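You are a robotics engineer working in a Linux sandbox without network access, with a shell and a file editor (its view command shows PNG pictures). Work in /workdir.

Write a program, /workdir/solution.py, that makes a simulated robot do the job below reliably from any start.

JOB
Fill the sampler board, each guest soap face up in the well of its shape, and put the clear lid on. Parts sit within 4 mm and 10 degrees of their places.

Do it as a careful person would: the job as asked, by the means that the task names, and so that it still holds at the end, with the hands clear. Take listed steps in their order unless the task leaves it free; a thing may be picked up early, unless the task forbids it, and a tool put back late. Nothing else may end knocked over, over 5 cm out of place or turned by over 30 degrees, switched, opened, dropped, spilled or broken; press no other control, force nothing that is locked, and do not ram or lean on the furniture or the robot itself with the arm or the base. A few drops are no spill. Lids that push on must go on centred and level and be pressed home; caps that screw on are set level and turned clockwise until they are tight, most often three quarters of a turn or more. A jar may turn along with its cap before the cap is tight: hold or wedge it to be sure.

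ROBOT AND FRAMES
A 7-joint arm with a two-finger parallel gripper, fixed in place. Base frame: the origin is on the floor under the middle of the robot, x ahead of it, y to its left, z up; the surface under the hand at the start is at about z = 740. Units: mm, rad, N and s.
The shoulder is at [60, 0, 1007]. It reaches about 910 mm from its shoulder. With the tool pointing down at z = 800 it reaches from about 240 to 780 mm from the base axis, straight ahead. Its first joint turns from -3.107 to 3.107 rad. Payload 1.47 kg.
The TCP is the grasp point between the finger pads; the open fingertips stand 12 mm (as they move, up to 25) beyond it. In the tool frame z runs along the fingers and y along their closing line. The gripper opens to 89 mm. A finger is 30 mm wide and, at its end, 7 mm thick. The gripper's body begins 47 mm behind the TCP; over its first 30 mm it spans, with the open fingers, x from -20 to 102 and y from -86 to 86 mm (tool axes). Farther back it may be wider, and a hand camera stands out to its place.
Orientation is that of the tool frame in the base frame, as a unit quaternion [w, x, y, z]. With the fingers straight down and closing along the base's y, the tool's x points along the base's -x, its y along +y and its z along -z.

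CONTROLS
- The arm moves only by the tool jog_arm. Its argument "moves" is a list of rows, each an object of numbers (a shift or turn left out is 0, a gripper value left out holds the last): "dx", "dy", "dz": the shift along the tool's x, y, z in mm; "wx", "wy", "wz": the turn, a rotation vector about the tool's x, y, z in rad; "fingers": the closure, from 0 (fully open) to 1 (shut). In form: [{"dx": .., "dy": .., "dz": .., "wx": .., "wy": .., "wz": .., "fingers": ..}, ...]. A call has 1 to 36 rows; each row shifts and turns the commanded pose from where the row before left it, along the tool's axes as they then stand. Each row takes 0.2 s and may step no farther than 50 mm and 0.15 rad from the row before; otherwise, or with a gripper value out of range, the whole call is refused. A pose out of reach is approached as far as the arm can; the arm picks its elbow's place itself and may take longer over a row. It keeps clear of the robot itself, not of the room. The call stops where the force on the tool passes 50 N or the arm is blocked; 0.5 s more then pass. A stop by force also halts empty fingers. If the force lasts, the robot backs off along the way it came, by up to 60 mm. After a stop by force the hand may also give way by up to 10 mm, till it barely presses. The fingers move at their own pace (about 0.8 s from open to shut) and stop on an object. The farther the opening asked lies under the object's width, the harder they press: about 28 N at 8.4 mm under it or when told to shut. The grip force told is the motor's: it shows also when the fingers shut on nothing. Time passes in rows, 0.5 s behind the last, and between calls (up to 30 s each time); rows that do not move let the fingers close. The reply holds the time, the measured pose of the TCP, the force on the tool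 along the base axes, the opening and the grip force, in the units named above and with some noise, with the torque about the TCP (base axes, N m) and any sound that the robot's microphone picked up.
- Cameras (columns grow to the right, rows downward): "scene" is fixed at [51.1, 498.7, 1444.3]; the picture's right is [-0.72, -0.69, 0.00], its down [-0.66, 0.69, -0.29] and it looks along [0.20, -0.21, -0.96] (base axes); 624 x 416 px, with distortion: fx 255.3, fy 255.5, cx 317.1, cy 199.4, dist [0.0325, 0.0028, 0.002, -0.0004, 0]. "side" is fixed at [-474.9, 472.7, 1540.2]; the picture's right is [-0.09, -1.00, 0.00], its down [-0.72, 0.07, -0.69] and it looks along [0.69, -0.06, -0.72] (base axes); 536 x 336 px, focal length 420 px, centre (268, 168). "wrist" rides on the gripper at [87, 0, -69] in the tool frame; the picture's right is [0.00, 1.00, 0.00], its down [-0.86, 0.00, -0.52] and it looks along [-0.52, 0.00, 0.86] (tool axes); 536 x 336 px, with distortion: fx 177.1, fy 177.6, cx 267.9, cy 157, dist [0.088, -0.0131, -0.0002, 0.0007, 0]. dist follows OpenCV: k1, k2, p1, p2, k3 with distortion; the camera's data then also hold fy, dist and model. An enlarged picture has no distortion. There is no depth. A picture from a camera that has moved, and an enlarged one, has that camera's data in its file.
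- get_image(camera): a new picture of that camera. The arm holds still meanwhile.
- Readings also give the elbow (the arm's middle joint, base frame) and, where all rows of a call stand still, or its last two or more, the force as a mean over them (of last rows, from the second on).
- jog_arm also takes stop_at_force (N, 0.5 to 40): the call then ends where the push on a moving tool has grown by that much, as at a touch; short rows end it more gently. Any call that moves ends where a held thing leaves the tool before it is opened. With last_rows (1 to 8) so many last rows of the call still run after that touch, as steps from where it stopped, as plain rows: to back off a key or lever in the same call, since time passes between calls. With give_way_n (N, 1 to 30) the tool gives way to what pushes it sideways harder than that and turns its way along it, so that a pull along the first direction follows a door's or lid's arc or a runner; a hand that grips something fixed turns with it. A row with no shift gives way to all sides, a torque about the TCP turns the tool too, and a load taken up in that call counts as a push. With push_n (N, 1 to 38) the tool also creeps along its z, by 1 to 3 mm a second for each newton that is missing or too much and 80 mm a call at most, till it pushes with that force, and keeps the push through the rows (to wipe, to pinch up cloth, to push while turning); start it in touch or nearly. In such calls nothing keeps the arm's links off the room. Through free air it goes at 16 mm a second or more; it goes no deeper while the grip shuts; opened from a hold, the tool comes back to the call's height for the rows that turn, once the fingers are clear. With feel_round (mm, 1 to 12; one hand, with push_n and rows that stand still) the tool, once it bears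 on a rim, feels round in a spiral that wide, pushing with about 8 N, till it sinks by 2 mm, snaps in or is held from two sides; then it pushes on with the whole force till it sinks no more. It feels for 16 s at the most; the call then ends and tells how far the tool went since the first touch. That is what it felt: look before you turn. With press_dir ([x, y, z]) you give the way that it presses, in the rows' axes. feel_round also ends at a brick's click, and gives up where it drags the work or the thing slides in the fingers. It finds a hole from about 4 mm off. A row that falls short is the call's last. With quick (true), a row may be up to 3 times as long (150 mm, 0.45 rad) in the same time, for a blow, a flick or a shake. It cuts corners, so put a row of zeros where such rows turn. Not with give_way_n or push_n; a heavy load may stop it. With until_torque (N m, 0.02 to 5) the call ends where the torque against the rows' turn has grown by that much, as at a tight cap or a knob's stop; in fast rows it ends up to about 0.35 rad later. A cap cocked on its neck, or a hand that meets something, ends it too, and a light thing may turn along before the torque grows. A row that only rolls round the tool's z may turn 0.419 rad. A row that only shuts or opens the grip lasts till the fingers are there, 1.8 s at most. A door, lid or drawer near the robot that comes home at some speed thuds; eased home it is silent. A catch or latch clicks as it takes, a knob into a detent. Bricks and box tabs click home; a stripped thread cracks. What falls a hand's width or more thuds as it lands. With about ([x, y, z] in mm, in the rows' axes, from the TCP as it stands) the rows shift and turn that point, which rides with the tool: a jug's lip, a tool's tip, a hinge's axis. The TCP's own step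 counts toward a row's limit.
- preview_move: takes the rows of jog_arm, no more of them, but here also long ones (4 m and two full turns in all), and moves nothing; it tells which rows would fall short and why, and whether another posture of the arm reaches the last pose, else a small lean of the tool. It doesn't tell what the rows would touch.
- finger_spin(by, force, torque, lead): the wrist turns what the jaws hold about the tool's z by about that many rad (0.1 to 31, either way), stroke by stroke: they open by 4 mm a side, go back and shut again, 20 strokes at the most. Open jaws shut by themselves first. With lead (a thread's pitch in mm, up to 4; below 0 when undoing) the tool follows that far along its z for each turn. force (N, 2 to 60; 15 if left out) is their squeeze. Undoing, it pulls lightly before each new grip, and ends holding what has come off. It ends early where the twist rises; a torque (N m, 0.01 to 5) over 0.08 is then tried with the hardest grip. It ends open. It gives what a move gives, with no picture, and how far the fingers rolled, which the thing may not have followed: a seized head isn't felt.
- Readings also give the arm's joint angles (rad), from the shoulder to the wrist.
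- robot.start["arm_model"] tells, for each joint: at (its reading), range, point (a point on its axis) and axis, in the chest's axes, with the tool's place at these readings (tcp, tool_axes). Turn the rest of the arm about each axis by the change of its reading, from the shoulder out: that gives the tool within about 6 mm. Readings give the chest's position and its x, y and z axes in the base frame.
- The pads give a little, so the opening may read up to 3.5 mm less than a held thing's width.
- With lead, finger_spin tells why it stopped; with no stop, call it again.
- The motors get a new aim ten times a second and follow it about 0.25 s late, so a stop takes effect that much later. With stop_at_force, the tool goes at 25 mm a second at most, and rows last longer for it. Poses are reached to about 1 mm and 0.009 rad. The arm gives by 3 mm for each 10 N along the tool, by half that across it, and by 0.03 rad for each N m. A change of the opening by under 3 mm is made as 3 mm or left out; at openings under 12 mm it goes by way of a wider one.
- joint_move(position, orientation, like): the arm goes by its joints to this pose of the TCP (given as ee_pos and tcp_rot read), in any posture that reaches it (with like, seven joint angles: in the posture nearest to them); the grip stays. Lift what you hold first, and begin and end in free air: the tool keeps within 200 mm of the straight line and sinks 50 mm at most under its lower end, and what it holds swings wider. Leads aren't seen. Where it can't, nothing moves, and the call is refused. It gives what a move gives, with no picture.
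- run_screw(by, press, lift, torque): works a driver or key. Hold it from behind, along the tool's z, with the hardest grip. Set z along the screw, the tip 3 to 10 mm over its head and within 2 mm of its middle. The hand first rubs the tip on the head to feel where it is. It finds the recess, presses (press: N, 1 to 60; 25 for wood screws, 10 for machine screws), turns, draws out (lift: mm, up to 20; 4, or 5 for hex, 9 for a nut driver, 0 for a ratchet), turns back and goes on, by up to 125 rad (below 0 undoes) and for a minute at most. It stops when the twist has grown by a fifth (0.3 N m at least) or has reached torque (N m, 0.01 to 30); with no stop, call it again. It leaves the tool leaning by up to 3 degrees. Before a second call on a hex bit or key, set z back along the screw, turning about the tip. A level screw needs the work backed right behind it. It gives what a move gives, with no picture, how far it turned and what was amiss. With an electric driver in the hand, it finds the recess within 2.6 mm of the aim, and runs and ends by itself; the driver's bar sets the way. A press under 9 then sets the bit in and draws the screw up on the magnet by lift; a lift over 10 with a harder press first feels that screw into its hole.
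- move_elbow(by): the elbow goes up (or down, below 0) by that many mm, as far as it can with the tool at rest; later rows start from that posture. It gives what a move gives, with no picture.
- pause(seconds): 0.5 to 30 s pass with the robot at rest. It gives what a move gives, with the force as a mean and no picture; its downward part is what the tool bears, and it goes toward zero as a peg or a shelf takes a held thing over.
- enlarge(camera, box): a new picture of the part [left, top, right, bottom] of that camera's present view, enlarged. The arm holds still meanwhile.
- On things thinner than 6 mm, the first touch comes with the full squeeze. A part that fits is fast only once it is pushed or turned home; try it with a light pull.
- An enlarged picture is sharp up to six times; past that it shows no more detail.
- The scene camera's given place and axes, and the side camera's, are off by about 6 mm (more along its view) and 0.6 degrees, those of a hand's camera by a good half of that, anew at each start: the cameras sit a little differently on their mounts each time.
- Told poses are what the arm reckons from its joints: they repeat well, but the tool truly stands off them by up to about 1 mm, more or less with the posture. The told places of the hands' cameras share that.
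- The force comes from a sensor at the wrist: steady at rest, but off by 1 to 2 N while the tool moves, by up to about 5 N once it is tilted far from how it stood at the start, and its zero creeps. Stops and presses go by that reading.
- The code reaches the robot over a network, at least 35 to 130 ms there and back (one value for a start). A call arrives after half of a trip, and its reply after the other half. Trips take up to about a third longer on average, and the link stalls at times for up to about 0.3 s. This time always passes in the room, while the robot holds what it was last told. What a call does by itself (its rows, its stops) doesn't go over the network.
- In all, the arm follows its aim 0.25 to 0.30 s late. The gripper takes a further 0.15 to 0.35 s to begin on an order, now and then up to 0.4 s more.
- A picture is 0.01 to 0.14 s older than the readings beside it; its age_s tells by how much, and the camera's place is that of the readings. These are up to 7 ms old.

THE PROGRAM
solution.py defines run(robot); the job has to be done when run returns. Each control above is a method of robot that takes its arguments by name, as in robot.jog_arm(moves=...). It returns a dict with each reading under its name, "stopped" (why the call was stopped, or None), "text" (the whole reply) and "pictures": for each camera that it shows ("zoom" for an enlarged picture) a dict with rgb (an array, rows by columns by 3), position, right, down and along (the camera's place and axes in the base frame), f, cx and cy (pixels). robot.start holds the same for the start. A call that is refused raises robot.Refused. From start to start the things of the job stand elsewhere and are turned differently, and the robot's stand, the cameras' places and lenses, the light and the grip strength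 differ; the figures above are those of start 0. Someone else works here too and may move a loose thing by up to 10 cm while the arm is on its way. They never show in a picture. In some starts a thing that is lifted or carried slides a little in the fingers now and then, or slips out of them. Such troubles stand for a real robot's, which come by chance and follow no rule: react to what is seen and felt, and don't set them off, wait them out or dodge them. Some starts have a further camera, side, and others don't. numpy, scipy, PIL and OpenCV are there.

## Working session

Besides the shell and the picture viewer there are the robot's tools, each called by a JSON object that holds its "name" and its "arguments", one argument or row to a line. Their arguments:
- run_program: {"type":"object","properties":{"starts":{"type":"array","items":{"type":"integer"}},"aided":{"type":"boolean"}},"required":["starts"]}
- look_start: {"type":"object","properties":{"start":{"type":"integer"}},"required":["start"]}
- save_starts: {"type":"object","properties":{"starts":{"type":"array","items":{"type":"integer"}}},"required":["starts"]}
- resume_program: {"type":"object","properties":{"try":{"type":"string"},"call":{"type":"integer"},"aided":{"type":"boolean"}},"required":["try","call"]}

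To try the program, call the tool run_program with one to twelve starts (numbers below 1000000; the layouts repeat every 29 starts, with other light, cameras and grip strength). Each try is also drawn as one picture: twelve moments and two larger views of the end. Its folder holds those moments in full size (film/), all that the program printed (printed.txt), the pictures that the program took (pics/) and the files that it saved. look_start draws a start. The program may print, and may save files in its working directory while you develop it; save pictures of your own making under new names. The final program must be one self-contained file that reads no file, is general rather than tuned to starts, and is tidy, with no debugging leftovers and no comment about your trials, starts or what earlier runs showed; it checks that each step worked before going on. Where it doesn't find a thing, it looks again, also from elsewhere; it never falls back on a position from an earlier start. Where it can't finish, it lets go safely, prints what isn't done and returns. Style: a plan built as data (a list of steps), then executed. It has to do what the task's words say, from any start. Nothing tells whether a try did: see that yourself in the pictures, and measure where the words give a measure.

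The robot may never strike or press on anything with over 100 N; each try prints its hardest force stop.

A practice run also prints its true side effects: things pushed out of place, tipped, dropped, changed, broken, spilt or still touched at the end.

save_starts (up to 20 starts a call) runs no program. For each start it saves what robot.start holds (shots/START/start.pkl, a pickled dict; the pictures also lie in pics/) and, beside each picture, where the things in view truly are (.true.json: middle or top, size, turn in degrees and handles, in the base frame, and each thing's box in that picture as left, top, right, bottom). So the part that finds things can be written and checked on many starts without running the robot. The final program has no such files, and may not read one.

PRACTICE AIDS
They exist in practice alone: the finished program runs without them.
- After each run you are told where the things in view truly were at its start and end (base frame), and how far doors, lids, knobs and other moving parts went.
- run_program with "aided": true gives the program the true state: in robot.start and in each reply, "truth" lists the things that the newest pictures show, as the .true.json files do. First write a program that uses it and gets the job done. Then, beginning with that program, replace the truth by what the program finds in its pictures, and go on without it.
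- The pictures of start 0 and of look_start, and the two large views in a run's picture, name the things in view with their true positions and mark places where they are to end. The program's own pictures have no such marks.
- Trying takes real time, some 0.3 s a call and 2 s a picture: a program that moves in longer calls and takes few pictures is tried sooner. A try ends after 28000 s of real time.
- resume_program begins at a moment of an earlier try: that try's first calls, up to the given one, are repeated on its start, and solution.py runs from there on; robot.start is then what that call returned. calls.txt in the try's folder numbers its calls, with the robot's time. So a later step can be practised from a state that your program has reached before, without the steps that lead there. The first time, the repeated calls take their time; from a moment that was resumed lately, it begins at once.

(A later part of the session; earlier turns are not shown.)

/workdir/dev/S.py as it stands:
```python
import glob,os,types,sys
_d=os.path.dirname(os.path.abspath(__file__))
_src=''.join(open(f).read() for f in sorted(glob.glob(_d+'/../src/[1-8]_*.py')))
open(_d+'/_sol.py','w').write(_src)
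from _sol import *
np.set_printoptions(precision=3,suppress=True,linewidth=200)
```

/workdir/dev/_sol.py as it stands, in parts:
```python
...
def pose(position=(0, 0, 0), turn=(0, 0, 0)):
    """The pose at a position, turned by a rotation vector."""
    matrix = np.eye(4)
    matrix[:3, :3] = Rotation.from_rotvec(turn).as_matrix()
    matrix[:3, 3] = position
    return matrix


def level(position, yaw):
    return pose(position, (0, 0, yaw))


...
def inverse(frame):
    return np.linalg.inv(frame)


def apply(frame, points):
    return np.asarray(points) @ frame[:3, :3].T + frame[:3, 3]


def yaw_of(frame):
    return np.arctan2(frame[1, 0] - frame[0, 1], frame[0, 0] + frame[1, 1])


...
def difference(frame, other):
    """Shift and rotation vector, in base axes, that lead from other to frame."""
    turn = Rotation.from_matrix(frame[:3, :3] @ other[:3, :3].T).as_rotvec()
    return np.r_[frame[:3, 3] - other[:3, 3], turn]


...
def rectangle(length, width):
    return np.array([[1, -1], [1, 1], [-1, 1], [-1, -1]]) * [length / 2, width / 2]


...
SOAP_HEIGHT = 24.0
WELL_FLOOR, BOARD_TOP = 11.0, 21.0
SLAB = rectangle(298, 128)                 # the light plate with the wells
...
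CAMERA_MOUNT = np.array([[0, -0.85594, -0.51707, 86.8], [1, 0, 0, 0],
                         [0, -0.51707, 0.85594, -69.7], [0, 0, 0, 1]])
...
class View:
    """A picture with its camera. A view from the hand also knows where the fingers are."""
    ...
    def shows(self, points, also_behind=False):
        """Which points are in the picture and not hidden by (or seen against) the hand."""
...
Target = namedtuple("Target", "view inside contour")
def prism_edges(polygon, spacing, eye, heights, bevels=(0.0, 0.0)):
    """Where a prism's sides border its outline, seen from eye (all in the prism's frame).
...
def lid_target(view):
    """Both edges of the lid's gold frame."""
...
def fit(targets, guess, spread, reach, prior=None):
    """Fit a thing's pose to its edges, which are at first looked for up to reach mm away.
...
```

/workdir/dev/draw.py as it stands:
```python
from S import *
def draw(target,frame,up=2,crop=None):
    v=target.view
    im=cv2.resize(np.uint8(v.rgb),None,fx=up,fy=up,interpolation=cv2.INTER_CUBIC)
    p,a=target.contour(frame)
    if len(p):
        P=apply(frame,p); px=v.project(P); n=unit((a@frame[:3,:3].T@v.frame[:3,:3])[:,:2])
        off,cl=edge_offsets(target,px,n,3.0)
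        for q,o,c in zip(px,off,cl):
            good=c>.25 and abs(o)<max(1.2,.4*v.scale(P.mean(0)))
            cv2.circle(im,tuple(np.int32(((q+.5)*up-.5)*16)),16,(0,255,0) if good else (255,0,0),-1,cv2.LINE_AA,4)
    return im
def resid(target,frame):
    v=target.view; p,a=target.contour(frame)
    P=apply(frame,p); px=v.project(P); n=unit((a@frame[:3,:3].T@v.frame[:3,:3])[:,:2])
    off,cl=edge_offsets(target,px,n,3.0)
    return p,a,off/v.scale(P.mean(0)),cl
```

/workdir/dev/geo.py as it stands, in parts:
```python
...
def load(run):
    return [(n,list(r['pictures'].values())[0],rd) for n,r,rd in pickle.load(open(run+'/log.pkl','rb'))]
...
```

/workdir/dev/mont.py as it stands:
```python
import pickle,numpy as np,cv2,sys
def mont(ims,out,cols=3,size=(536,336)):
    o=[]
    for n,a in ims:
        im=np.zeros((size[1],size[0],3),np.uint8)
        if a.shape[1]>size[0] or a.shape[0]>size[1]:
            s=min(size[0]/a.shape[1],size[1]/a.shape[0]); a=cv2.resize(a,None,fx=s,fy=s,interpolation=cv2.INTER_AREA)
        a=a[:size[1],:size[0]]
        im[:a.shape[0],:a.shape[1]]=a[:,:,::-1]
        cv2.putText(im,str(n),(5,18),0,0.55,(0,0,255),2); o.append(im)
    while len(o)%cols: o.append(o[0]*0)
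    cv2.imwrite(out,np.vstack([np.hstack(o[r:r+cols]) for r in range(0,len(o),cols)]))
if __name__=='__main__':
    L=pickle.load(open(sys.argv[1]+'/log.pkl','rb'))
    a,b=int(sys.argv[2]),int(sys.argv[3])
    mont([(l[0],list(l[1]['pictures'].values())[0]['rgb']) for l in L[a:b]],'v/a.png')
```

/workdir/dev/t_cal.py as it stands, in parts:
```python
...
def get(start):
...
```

View /workdir/v/a.png

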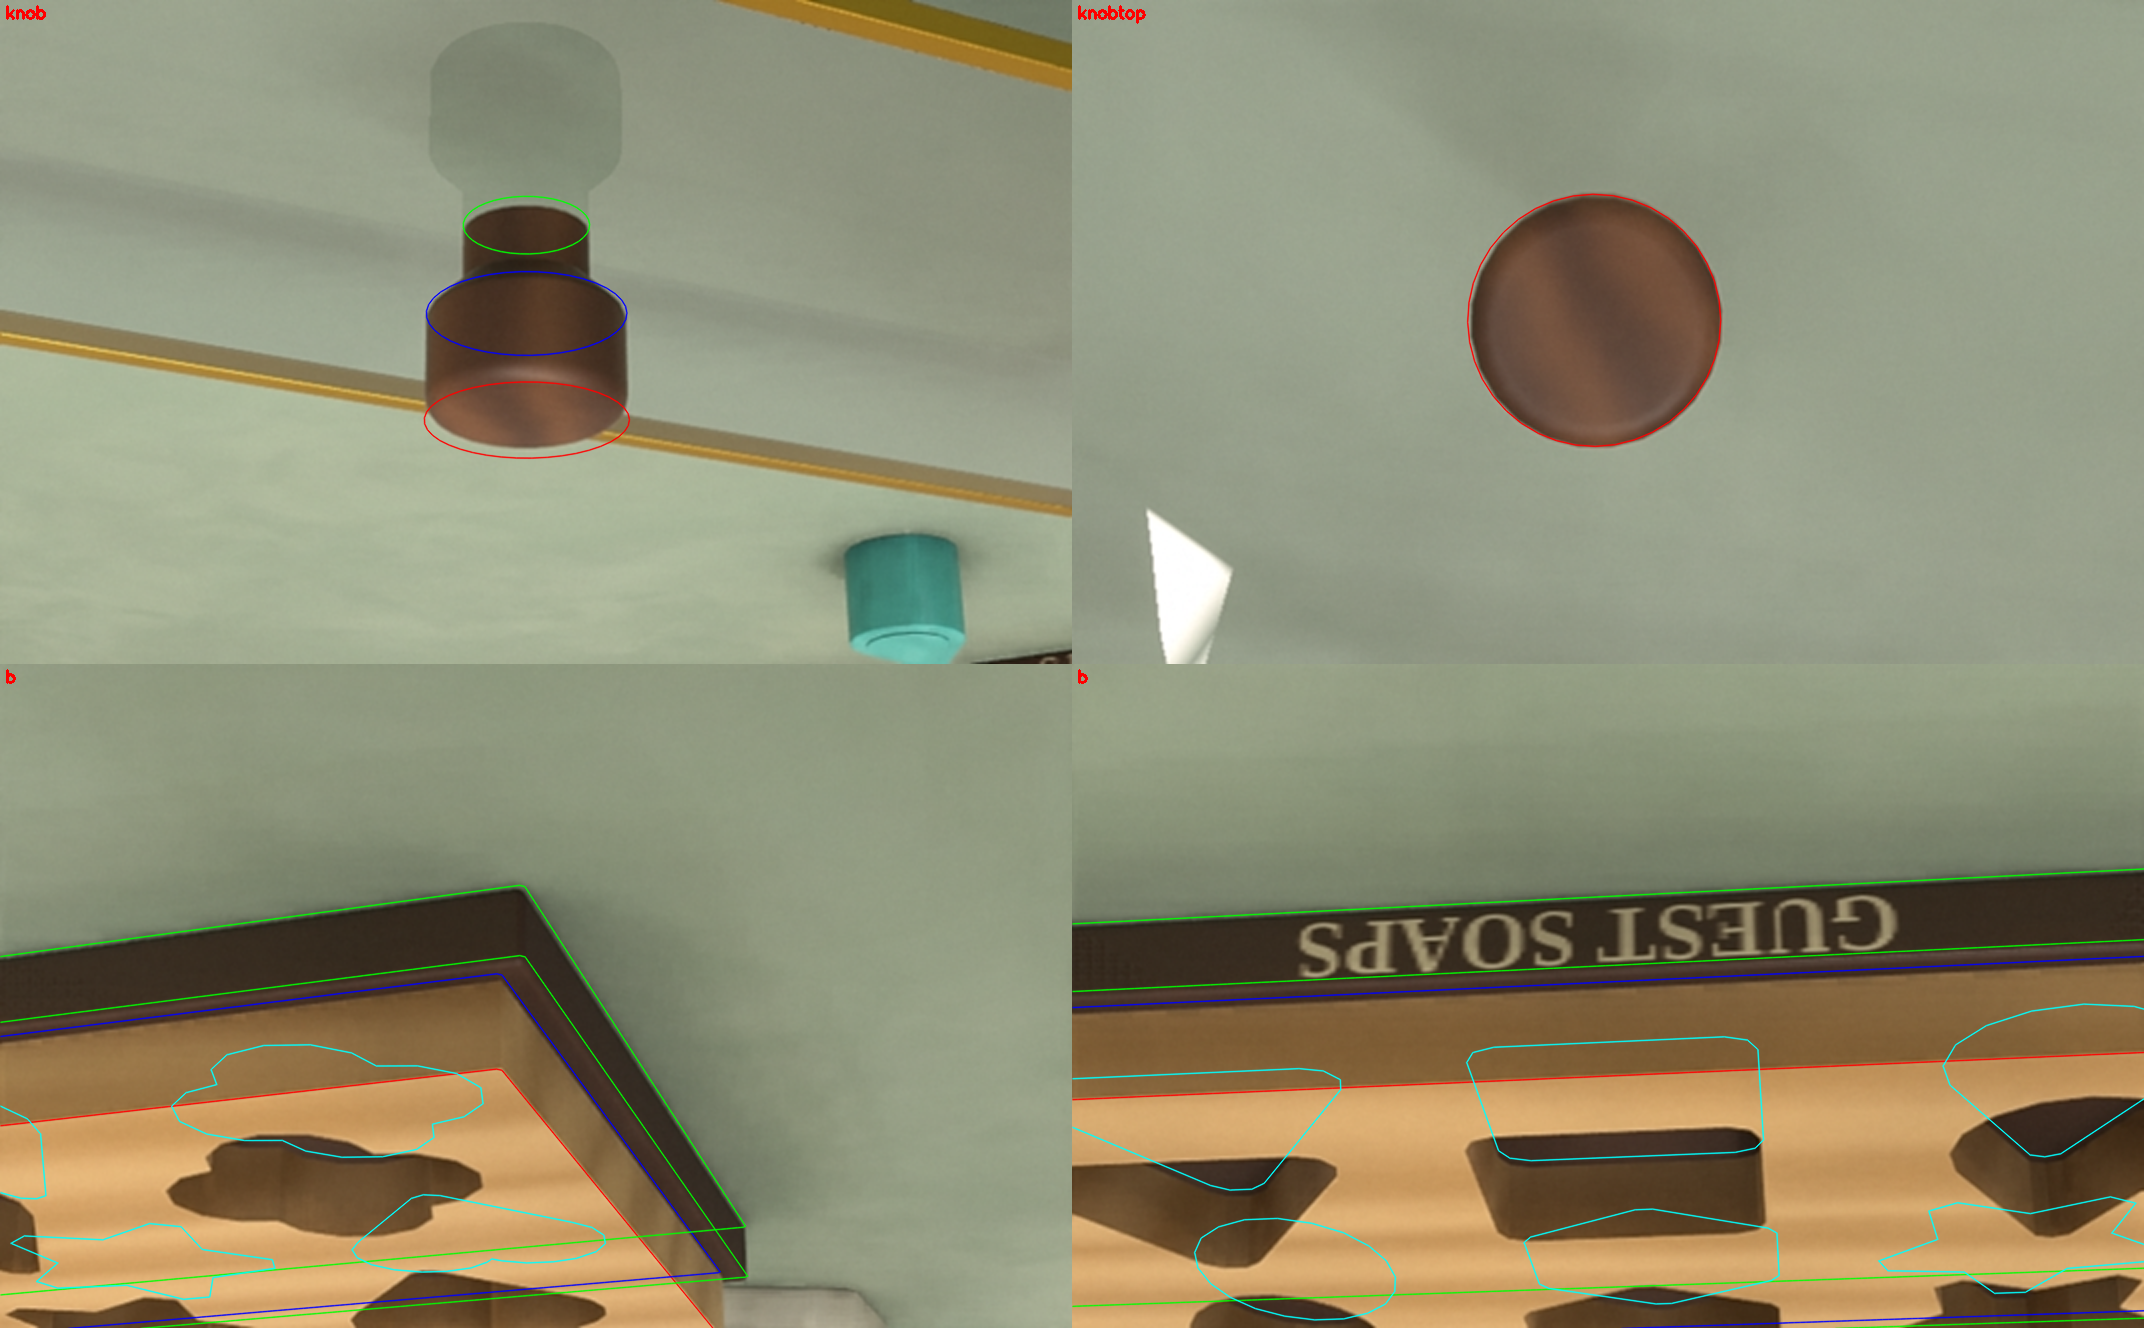

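```bash
cd /workdir && sed -i 's/WELL_FLOOR, BOARD_TOP = 11.0, 21.0/WELL_FLOOR, BOARD_TOP = 10.0, 21.0/' src/1_parts.py && cat > dev/t_lid2.py <<'E'
from t_cal import *
import _sol
ims=[]
for start in (13,14):
    L,T,tt,V,B,O,x,m=get(start)
    X=pose(x[:3],x[3:6]); tz=x[8]
    vs=[(n,View(p,tt,X,89)) for n,p,rd in L if n.startswith(('lid'))]
    g=level((*T['clear']['centre'][:2],tz),np.radians(T['clear']['yaw']))
    def tgt(view,par):
        def contour(frame):
            eye=apply(inverse(frame),view.eye)
            o,a,_=prism_edges(rectangle(*par[:2]),2.0,eye,par[2:4])
            k=view.shows(apply(frame,o)); return o[k],a[k]
        return Target(view,lid_target(view).inside,contour)
    par=np.array([306,136,29,33.])
    for n,v in vs:
        t=tgt(v,par); f=fit([t],g,(20,20,.01,.0001,.0001,.5),6)
        if f.count<10: continue
        P,N,o,c=resid(t,f.frame)
        print(n,f.quality,f.count,f.frame[:3,3],np.degrees(yaw_of(f.frame)),np.median(o),np.median(np.abs(o)))
        if 'lidc' not in n: ims.append((n,draw(t,f.frame,1))); ims.append((n,np.uint8(np.dstack([t.inside]*3)*255)))
mont(ims,'../v/a.png',cols=4)
E
cd dev && python3 t_lid2.py
```

```text
lid2.3_0.1 0.9010989010989011 364 [ 413.439 -356.487  740.963] -175.63576901218832 0.0278216372407864 0.08473682251139156
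lidc2.3_0.1 1.0 65 [ 413.417 -356.465  740.963] -175.58362450618017 0.0012703658560877583 0.010126594263446856
lid-0.9_0.1 1.0 356 [ 413.93  -355.878  740.964] -175.61677245274004 0.2537780879012671 0.25533567099737525
lidc-0.9_0.1 1.0 57 [ 414.084 -356.101  740.963] -175.59425922685543 4.797644928693253e-05 0.00850773242783661
lid-0.9_0.75 0.9744318181818182 352 [ 413.004 -354.727  740.963] -175.69854148267865 -0.06284329470113131 0.2572372514343364
lidc-0.9_0.75 1.0 68 [ 414.023 -355.927  740.963] -175.52618894683073 0.0071057595877575715 0.012562279506577734
lid0.7_0.75 0.7746478873239436 426 [ 412.879 -355.868  740.962] -175.5429262538345 -0.10359654997140254 0.17364432661589937
lidc0.7_0.75 0.7959183673469388 49 [ 413.629 -355.482  740.963] -175.7233273412426 0.0059592034254405115 0.02428665872481854
lid1.3_0.1 0.8681592039800995 402 [ 477.612 -328.293  740.697] 117.5424418118092 0.005295122837307927 0.09264184583396122
lidc1.3_0.1 1.0 53 [ 477.509 -327.913  740.696] 117.57276994696115 0.0010371340891484663 0.02932229507510201
lid-1.7_0.1 0.8539603960396039 404 [ 477.805 -328.406  740.697] 117.41941306082377 0.20509545239393656 0.2544540253191094
lidc-1.7_0.1 1.0 63 [ 477.95  -328.838  740.696] 117.59885987309717 0.00475028540665487 0.01740257418096183
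lid0_0 0.9002320185614849 431 [ 478.122 -328.286  740.696] 117.43554906014478 -0.0027953099069633197 0.14608548974831903
lidc0_0 1.0 76 [ 478.118 -327.959  740.696] 117.57849177061087 0.00081689054020111 0.01679667032371475
lid-1.57_1.1 0.5067873303167421 442 [ 477.898 -327.914  740.696] 117.26426447948386 -0.7743689911165759 0.7915894396301251
lidc-1.57_1.1 1.0 93 [ 477.307 -328.282  740.696] 117.53375625082307 -0.0010507776371997913 0.014747229639854044
lid1.57_1.1 0.497737556561086 442 [ 475.94  -328.94   740.696] 116.62954531191333 -1.069019970446192 1.2056174600377831
lidc1.57_1.1 1.0 91 [ 477.199 -328.209  740.696] 117.34667893748959 0.0012478054684820859 0.01634110760852065
```

View /workdir/v/a.png

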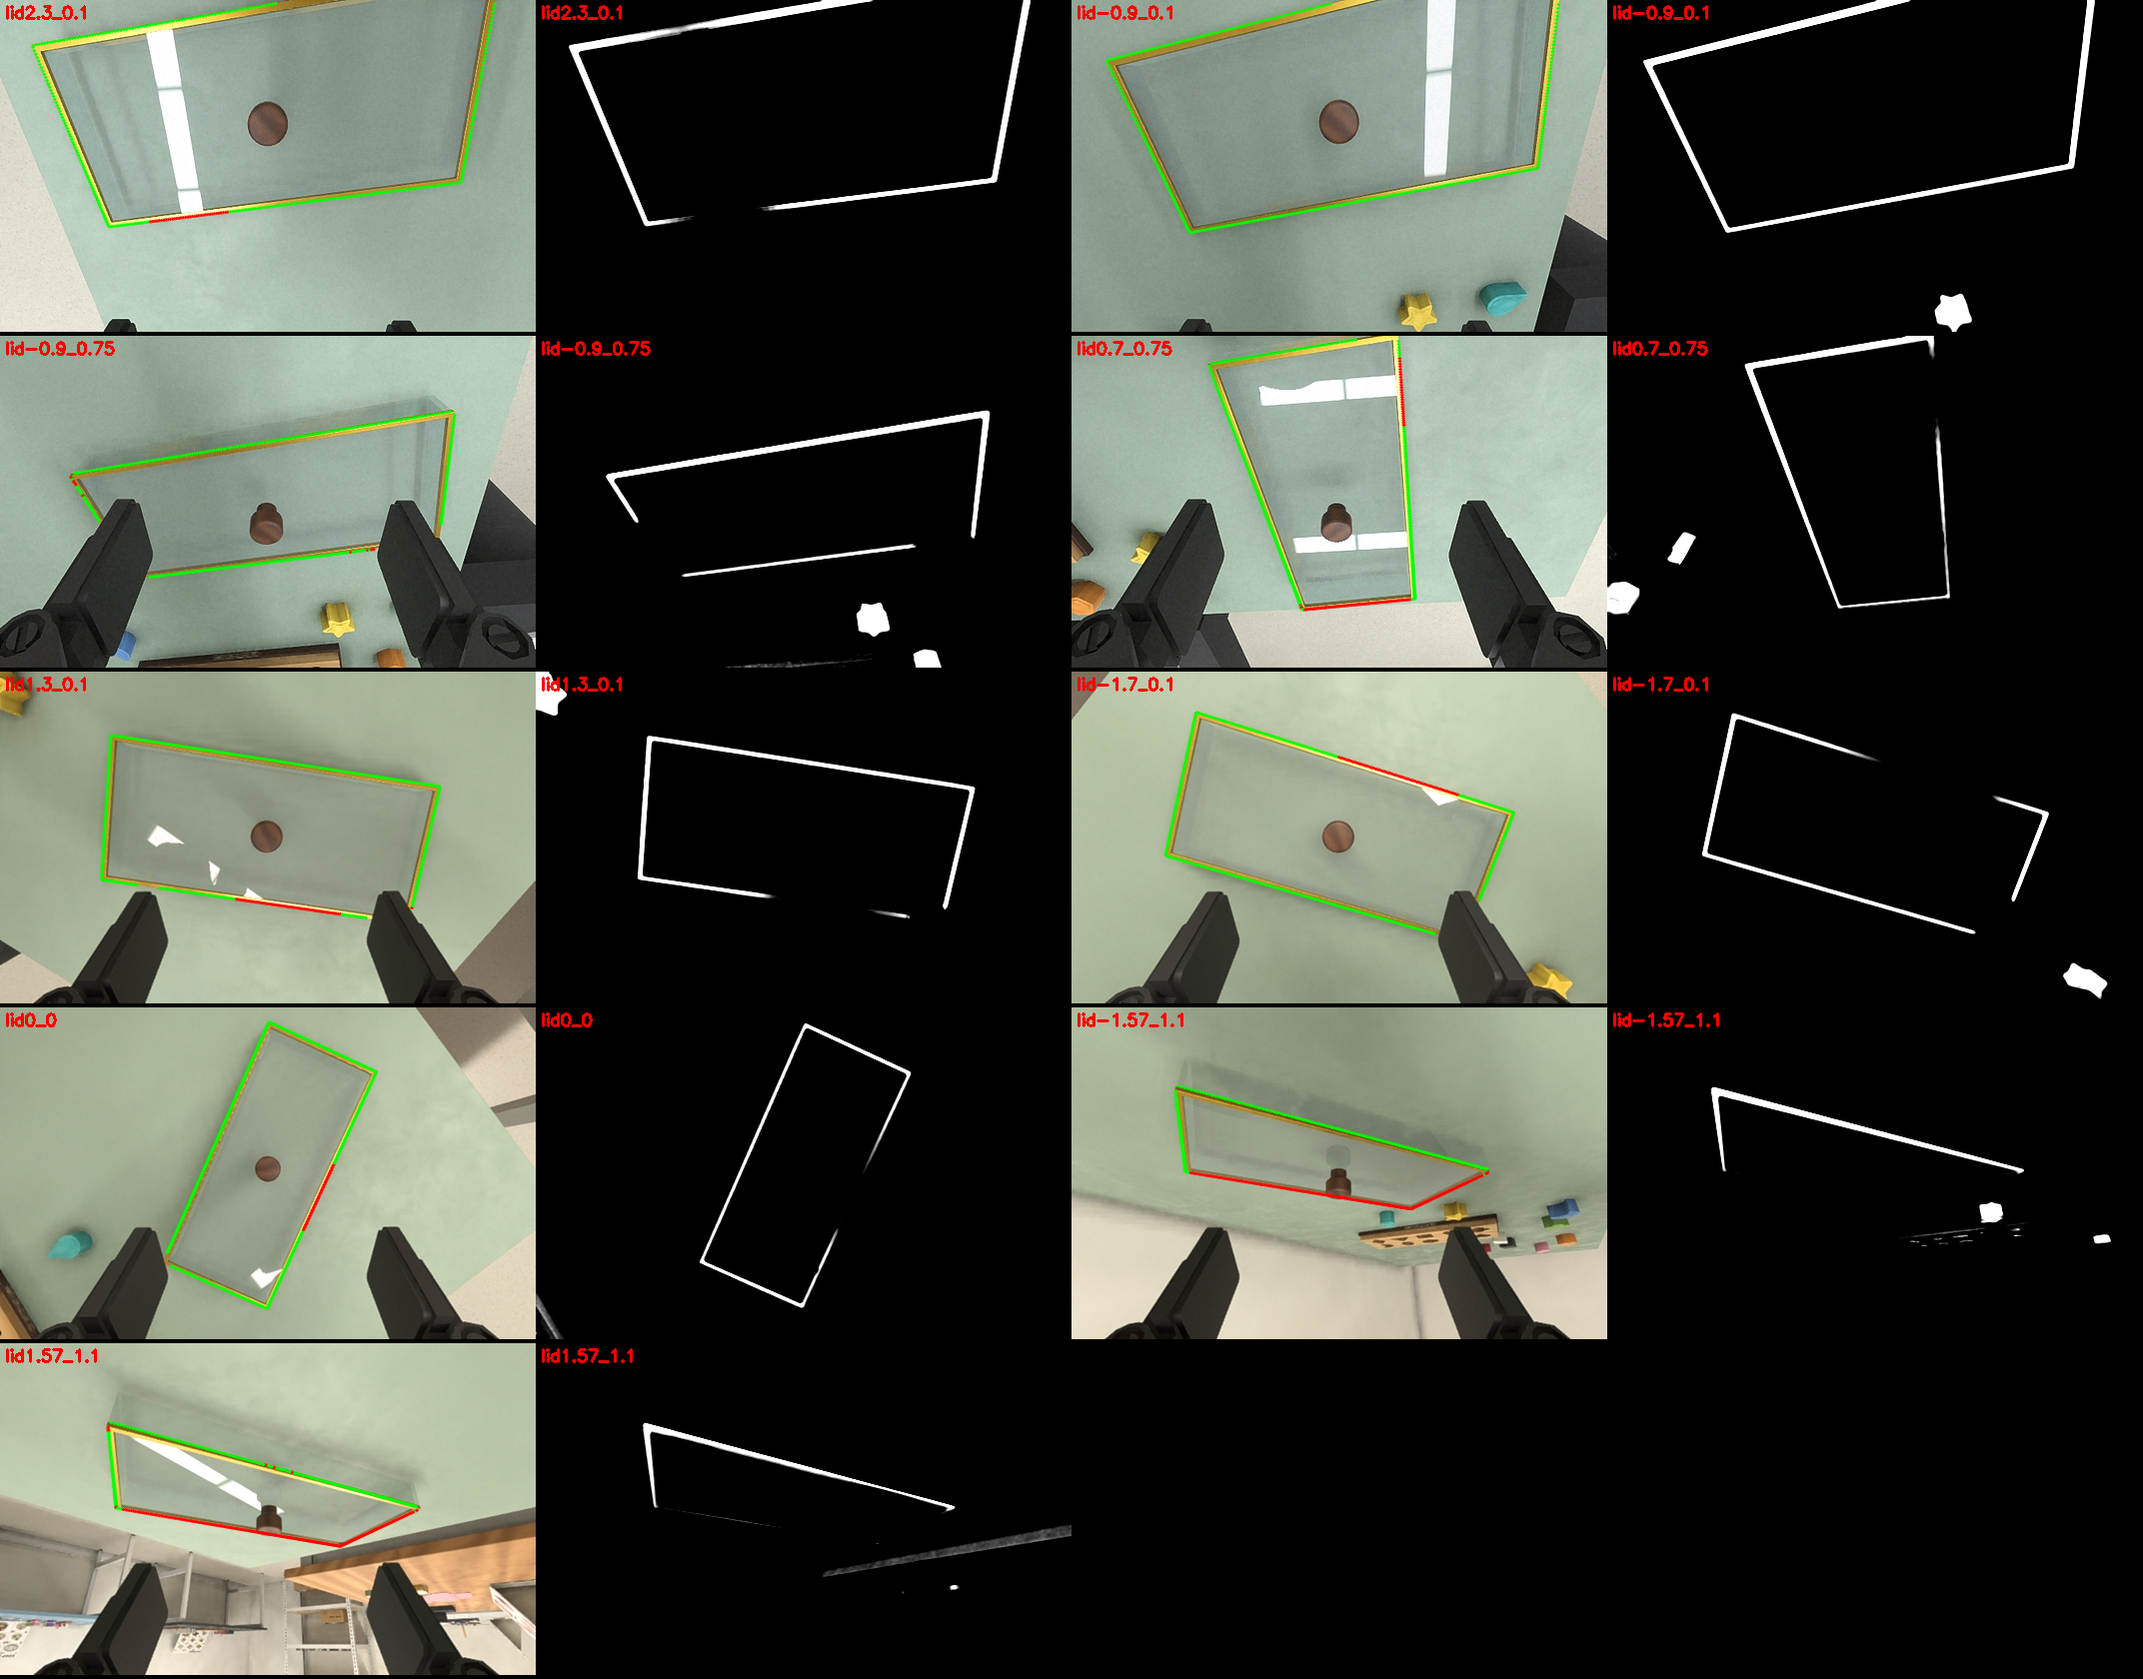

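```bash
cd /workdir/dev && python3 - <<'E'
from S import *
import pickle
from geo import load
def tool(r):
    w,x,y,z=r['tcp_rot']; return pose(r['ee_pos'],Rotation.from_quat([x,y,z,w]).as_rotvec())
for i in (0,3,7,11,20):
    s=pickle.load(open(f'../shots/{i}/start.pkl','rb')); v=View(s['pictures']['wrist'])
    print(i,difference(inverse(tool(s))@v.told,CAMERA_MOUNT)*[1,1,1,1e3,1e3,1e3],s['ee_pos'],s['tcp_rot'],list(s.keys()) if i==0 else '')
for run in ('006_start13','007_start14'):
    D=np.array([difference(inverse(tool(rd))@View(p,np.zeros(2)).told,CAMERA_MOUNT)*[1,1,1,1e3,1e3,1e3] for n,p,rd in load('../runs/'+run)[:30]])
    print(D.mean(0),D.std(0))
E
head -30 ../runs/007_start14/calls.txt | cut -c1-250; cat ../runs/005_start13/printed.txt | tail -40 | cut -c1-400
```

```text
0 [-0.9   -0.4   -0.2    0.778  0.537 -0.489] [395.3, 359.0, 1043.2] [0.0, 0.0, 1.0, 0.0] ['stopped', 'text', 'time_s', 'ee_pos', 'tcp_rot', 'force', 'moment', 'opening', 'grip_force', 'joint angles', 'elbow', 'chest position', 'chest axes', 'pictures', 'arm_model']
3 [ 0.4    0.4   -0.2   -1.005 -0.132 -0.822] [286.5, 444.4, 1016.9] [0.0, 0.0, 1.0, 0.0] 
7 [ 0.84   0.175 -0.125  0.374 -0.743  0.479] [291.1, 268.7, 1040.0] [-0.001, -0.001, 1.0, 0.0] 
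11 [-0.6    0.3   -0.    -0.178 -0.046  0.228] [130.1, 448.3, 1049.3] [0.0, 0.0, 1.0, 0.0] 
20 [-0.259  0.447 -0.13   0.39  -1.24   0.36 ] [467.6, 30.2, 1057.6] [-0.001, 0.001, 1.0, -0.002] 
[-0.015  0.125  0.028 -0.109 -0.172  0.008] [0.348 0.437 0.202 0.838 0.778 0.839]
[-0.134  0.359 -0.114 -0.943 -0.067 -0.991] [0.389 0.441 0.287 1.062 1.495 0.843]
1 5.2 s jog_arm
2 5.3 s enlarge
3 8.2 s jog_arm
4 8.3 s enlarge
5 11.3 s jog_arm
6 11.4 s enlarge
7 18.9 s jog_arm
8 19.0 s enlarge
9 20.6 s jog_arm
10 20.7 s enlarge
11 26.2 s jog_arm
12 26.3 s enlarge
13 28.5 s jog_arm
14 28.6 s enlarge
15 31.7 s jog_arm
16 31.8 s enlarge
17 33.9 s jog_arm
18 34.0 s enlarge
19 35.0 s move_elbow
20 36.8 s jog_arm
21 36.9 s enlarge
22 38.3 s jog_arm
23 38.4 s enlarge
24 39.9 s jog_arm
25 40.0 s enlarge
26 41.4 s jog_arm
27 41.6 s enlarge
28 43.1 s jog_arm
29 43.2 s enlarge
30 45.4 s jog_arm
{'stopped': None, 'text': 'would fall short: row 1 (row 1: the arm is stretched; short by 206.0 mm and 0.0 rad; no clear posture reaches the last pose from here)', 'would fall short': 'row 1 (row 1: the arm is stretched; short by 206.0 mm and 0.0 rad; no clear posture reaches the last pose from here)', 'truth': [{'name': 'sampler board', 'centre': [491.0, 19.0, 750.0], 'size': [306.0, 136.0, 21.0]
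every row is in reach
would fall short: row 1 (row 1: joint 7 at its end (1 is at the shoulder); short by 0.0 mm and 2.094 rad; another posture of the arm reaches the last pose)
every row is in reach
f 0 88.8 0.0
  touch [640.2, 249.8, 753.1] [-0.2, -0.6, 0.7] stopped in row 15: the force on the tool changed by as much as was asked; the commanded pose now lies on the row's line, as far along as the tool got 43.1
  after [640.3, 249.9, 753.1] [-0.1, -0.7, 0.3]
f 0.2 70.8 0.0
  touch [640.3, 250.3, 759.3] [-0.5, 0.1, 0.7] stopped in row 13: the force on the tool changed by as much as was asked; the commanded pose now lies on the row's line, as far along as the tool got 50.7
  after [640.4, 250.3, 759.3] [-0.8, 0.1, 0.6]
f 0.4 52.8 0.0
  touch [640.4, 250.6, 763.4] [-0.2, -0.5, 0.7] stopped in row 11: the force on the tool changed by as much as was asked; the commanded pose now lies on the row's line, as far along as the tool got 57.4
  after [640.4, 250.6, 763.4] [-0.5, -0.6, 0.5]
f 0.5 43.9 0.1
  touch [640.7, 250.0, 764.4] [-0.2, -0.6, 0.7] stopped in row 11: the force on the tool changed by as much as was asked; the commanded pose now lies on the row's line, as far along as the tool got 64.0
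  after [640.7, 250.1, 764.5] [-0.5, -0.6, 0.6]
f 0.6 36.0 0.0
  touch [640.5, 250.5, 765.5] [-0.6, 0.2, 0.7] stopped in row 11: the force on the tool changed by as much as was asked; the commanded pose now lies on the row's line, as far along as the tool got 70.7
  after [640.7, 250.4, 765.5] [-0.4, 0.5, 0.2]
time_s: 71.8
ee_pos: [640.7, 250.4, 765.5]
tcp_rot: [0.0, 0.0, 1.0, 0.0]
force: [-0.4, 0.5, 0.2]
mean force: [-0.41, 0.39, 0.32]
moment: [-0.06, -0.04, 0.0]
opening: 36.0
grip_force: 0.1
joint angles: [0.511, 0.798, -0.134, 1.484, 0.126, 0.869, -2.806]
elbow: [278.1, 113.9, 1174.0]
chest position: [0.0, 0.0, 1007.0]
chest axes: [[1.0, 0.0, 0.0], [0.0, 1.0, 0.0], [0.0, 0.0, 1.0]]
f 0.7 26.8 0.1
  touch [640.2, 249.6, 766.0] [-0.5, -0.2, 0.8] stopped in row 10: the force on the tool changed by as much as was asked; the commanded pose now lies on the row's line, as far along as the tool got 77.8
  after [640.1, 249.7, 766.0] [-0.7, -0.4, 0.4]
f 0.8 18.0 0.2
  touch [640.5, 250.2, 766.3] [0.0, -0.3, 0.3] stopped in row 10: the force on the tool changed by as much as was asked; the commanded pose now lies on the row's line, as far along as the tool got 84.8
  after [640.6, 250.2, 766.4] [-0.3, -0.3, 0.2]
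f 1.0 0.0 22.6
  touch [640.2, 250.5, 765.2] [-0.3, -0.4, 0.6] stopped in row 11: the force on the tool changed by as much as was asked; the commanded pose now lies on the row's line, as far along as the tool got 92.0
  after [640.3, 250.5, 765.2] [-0.3, -0.1, 0.8]
```

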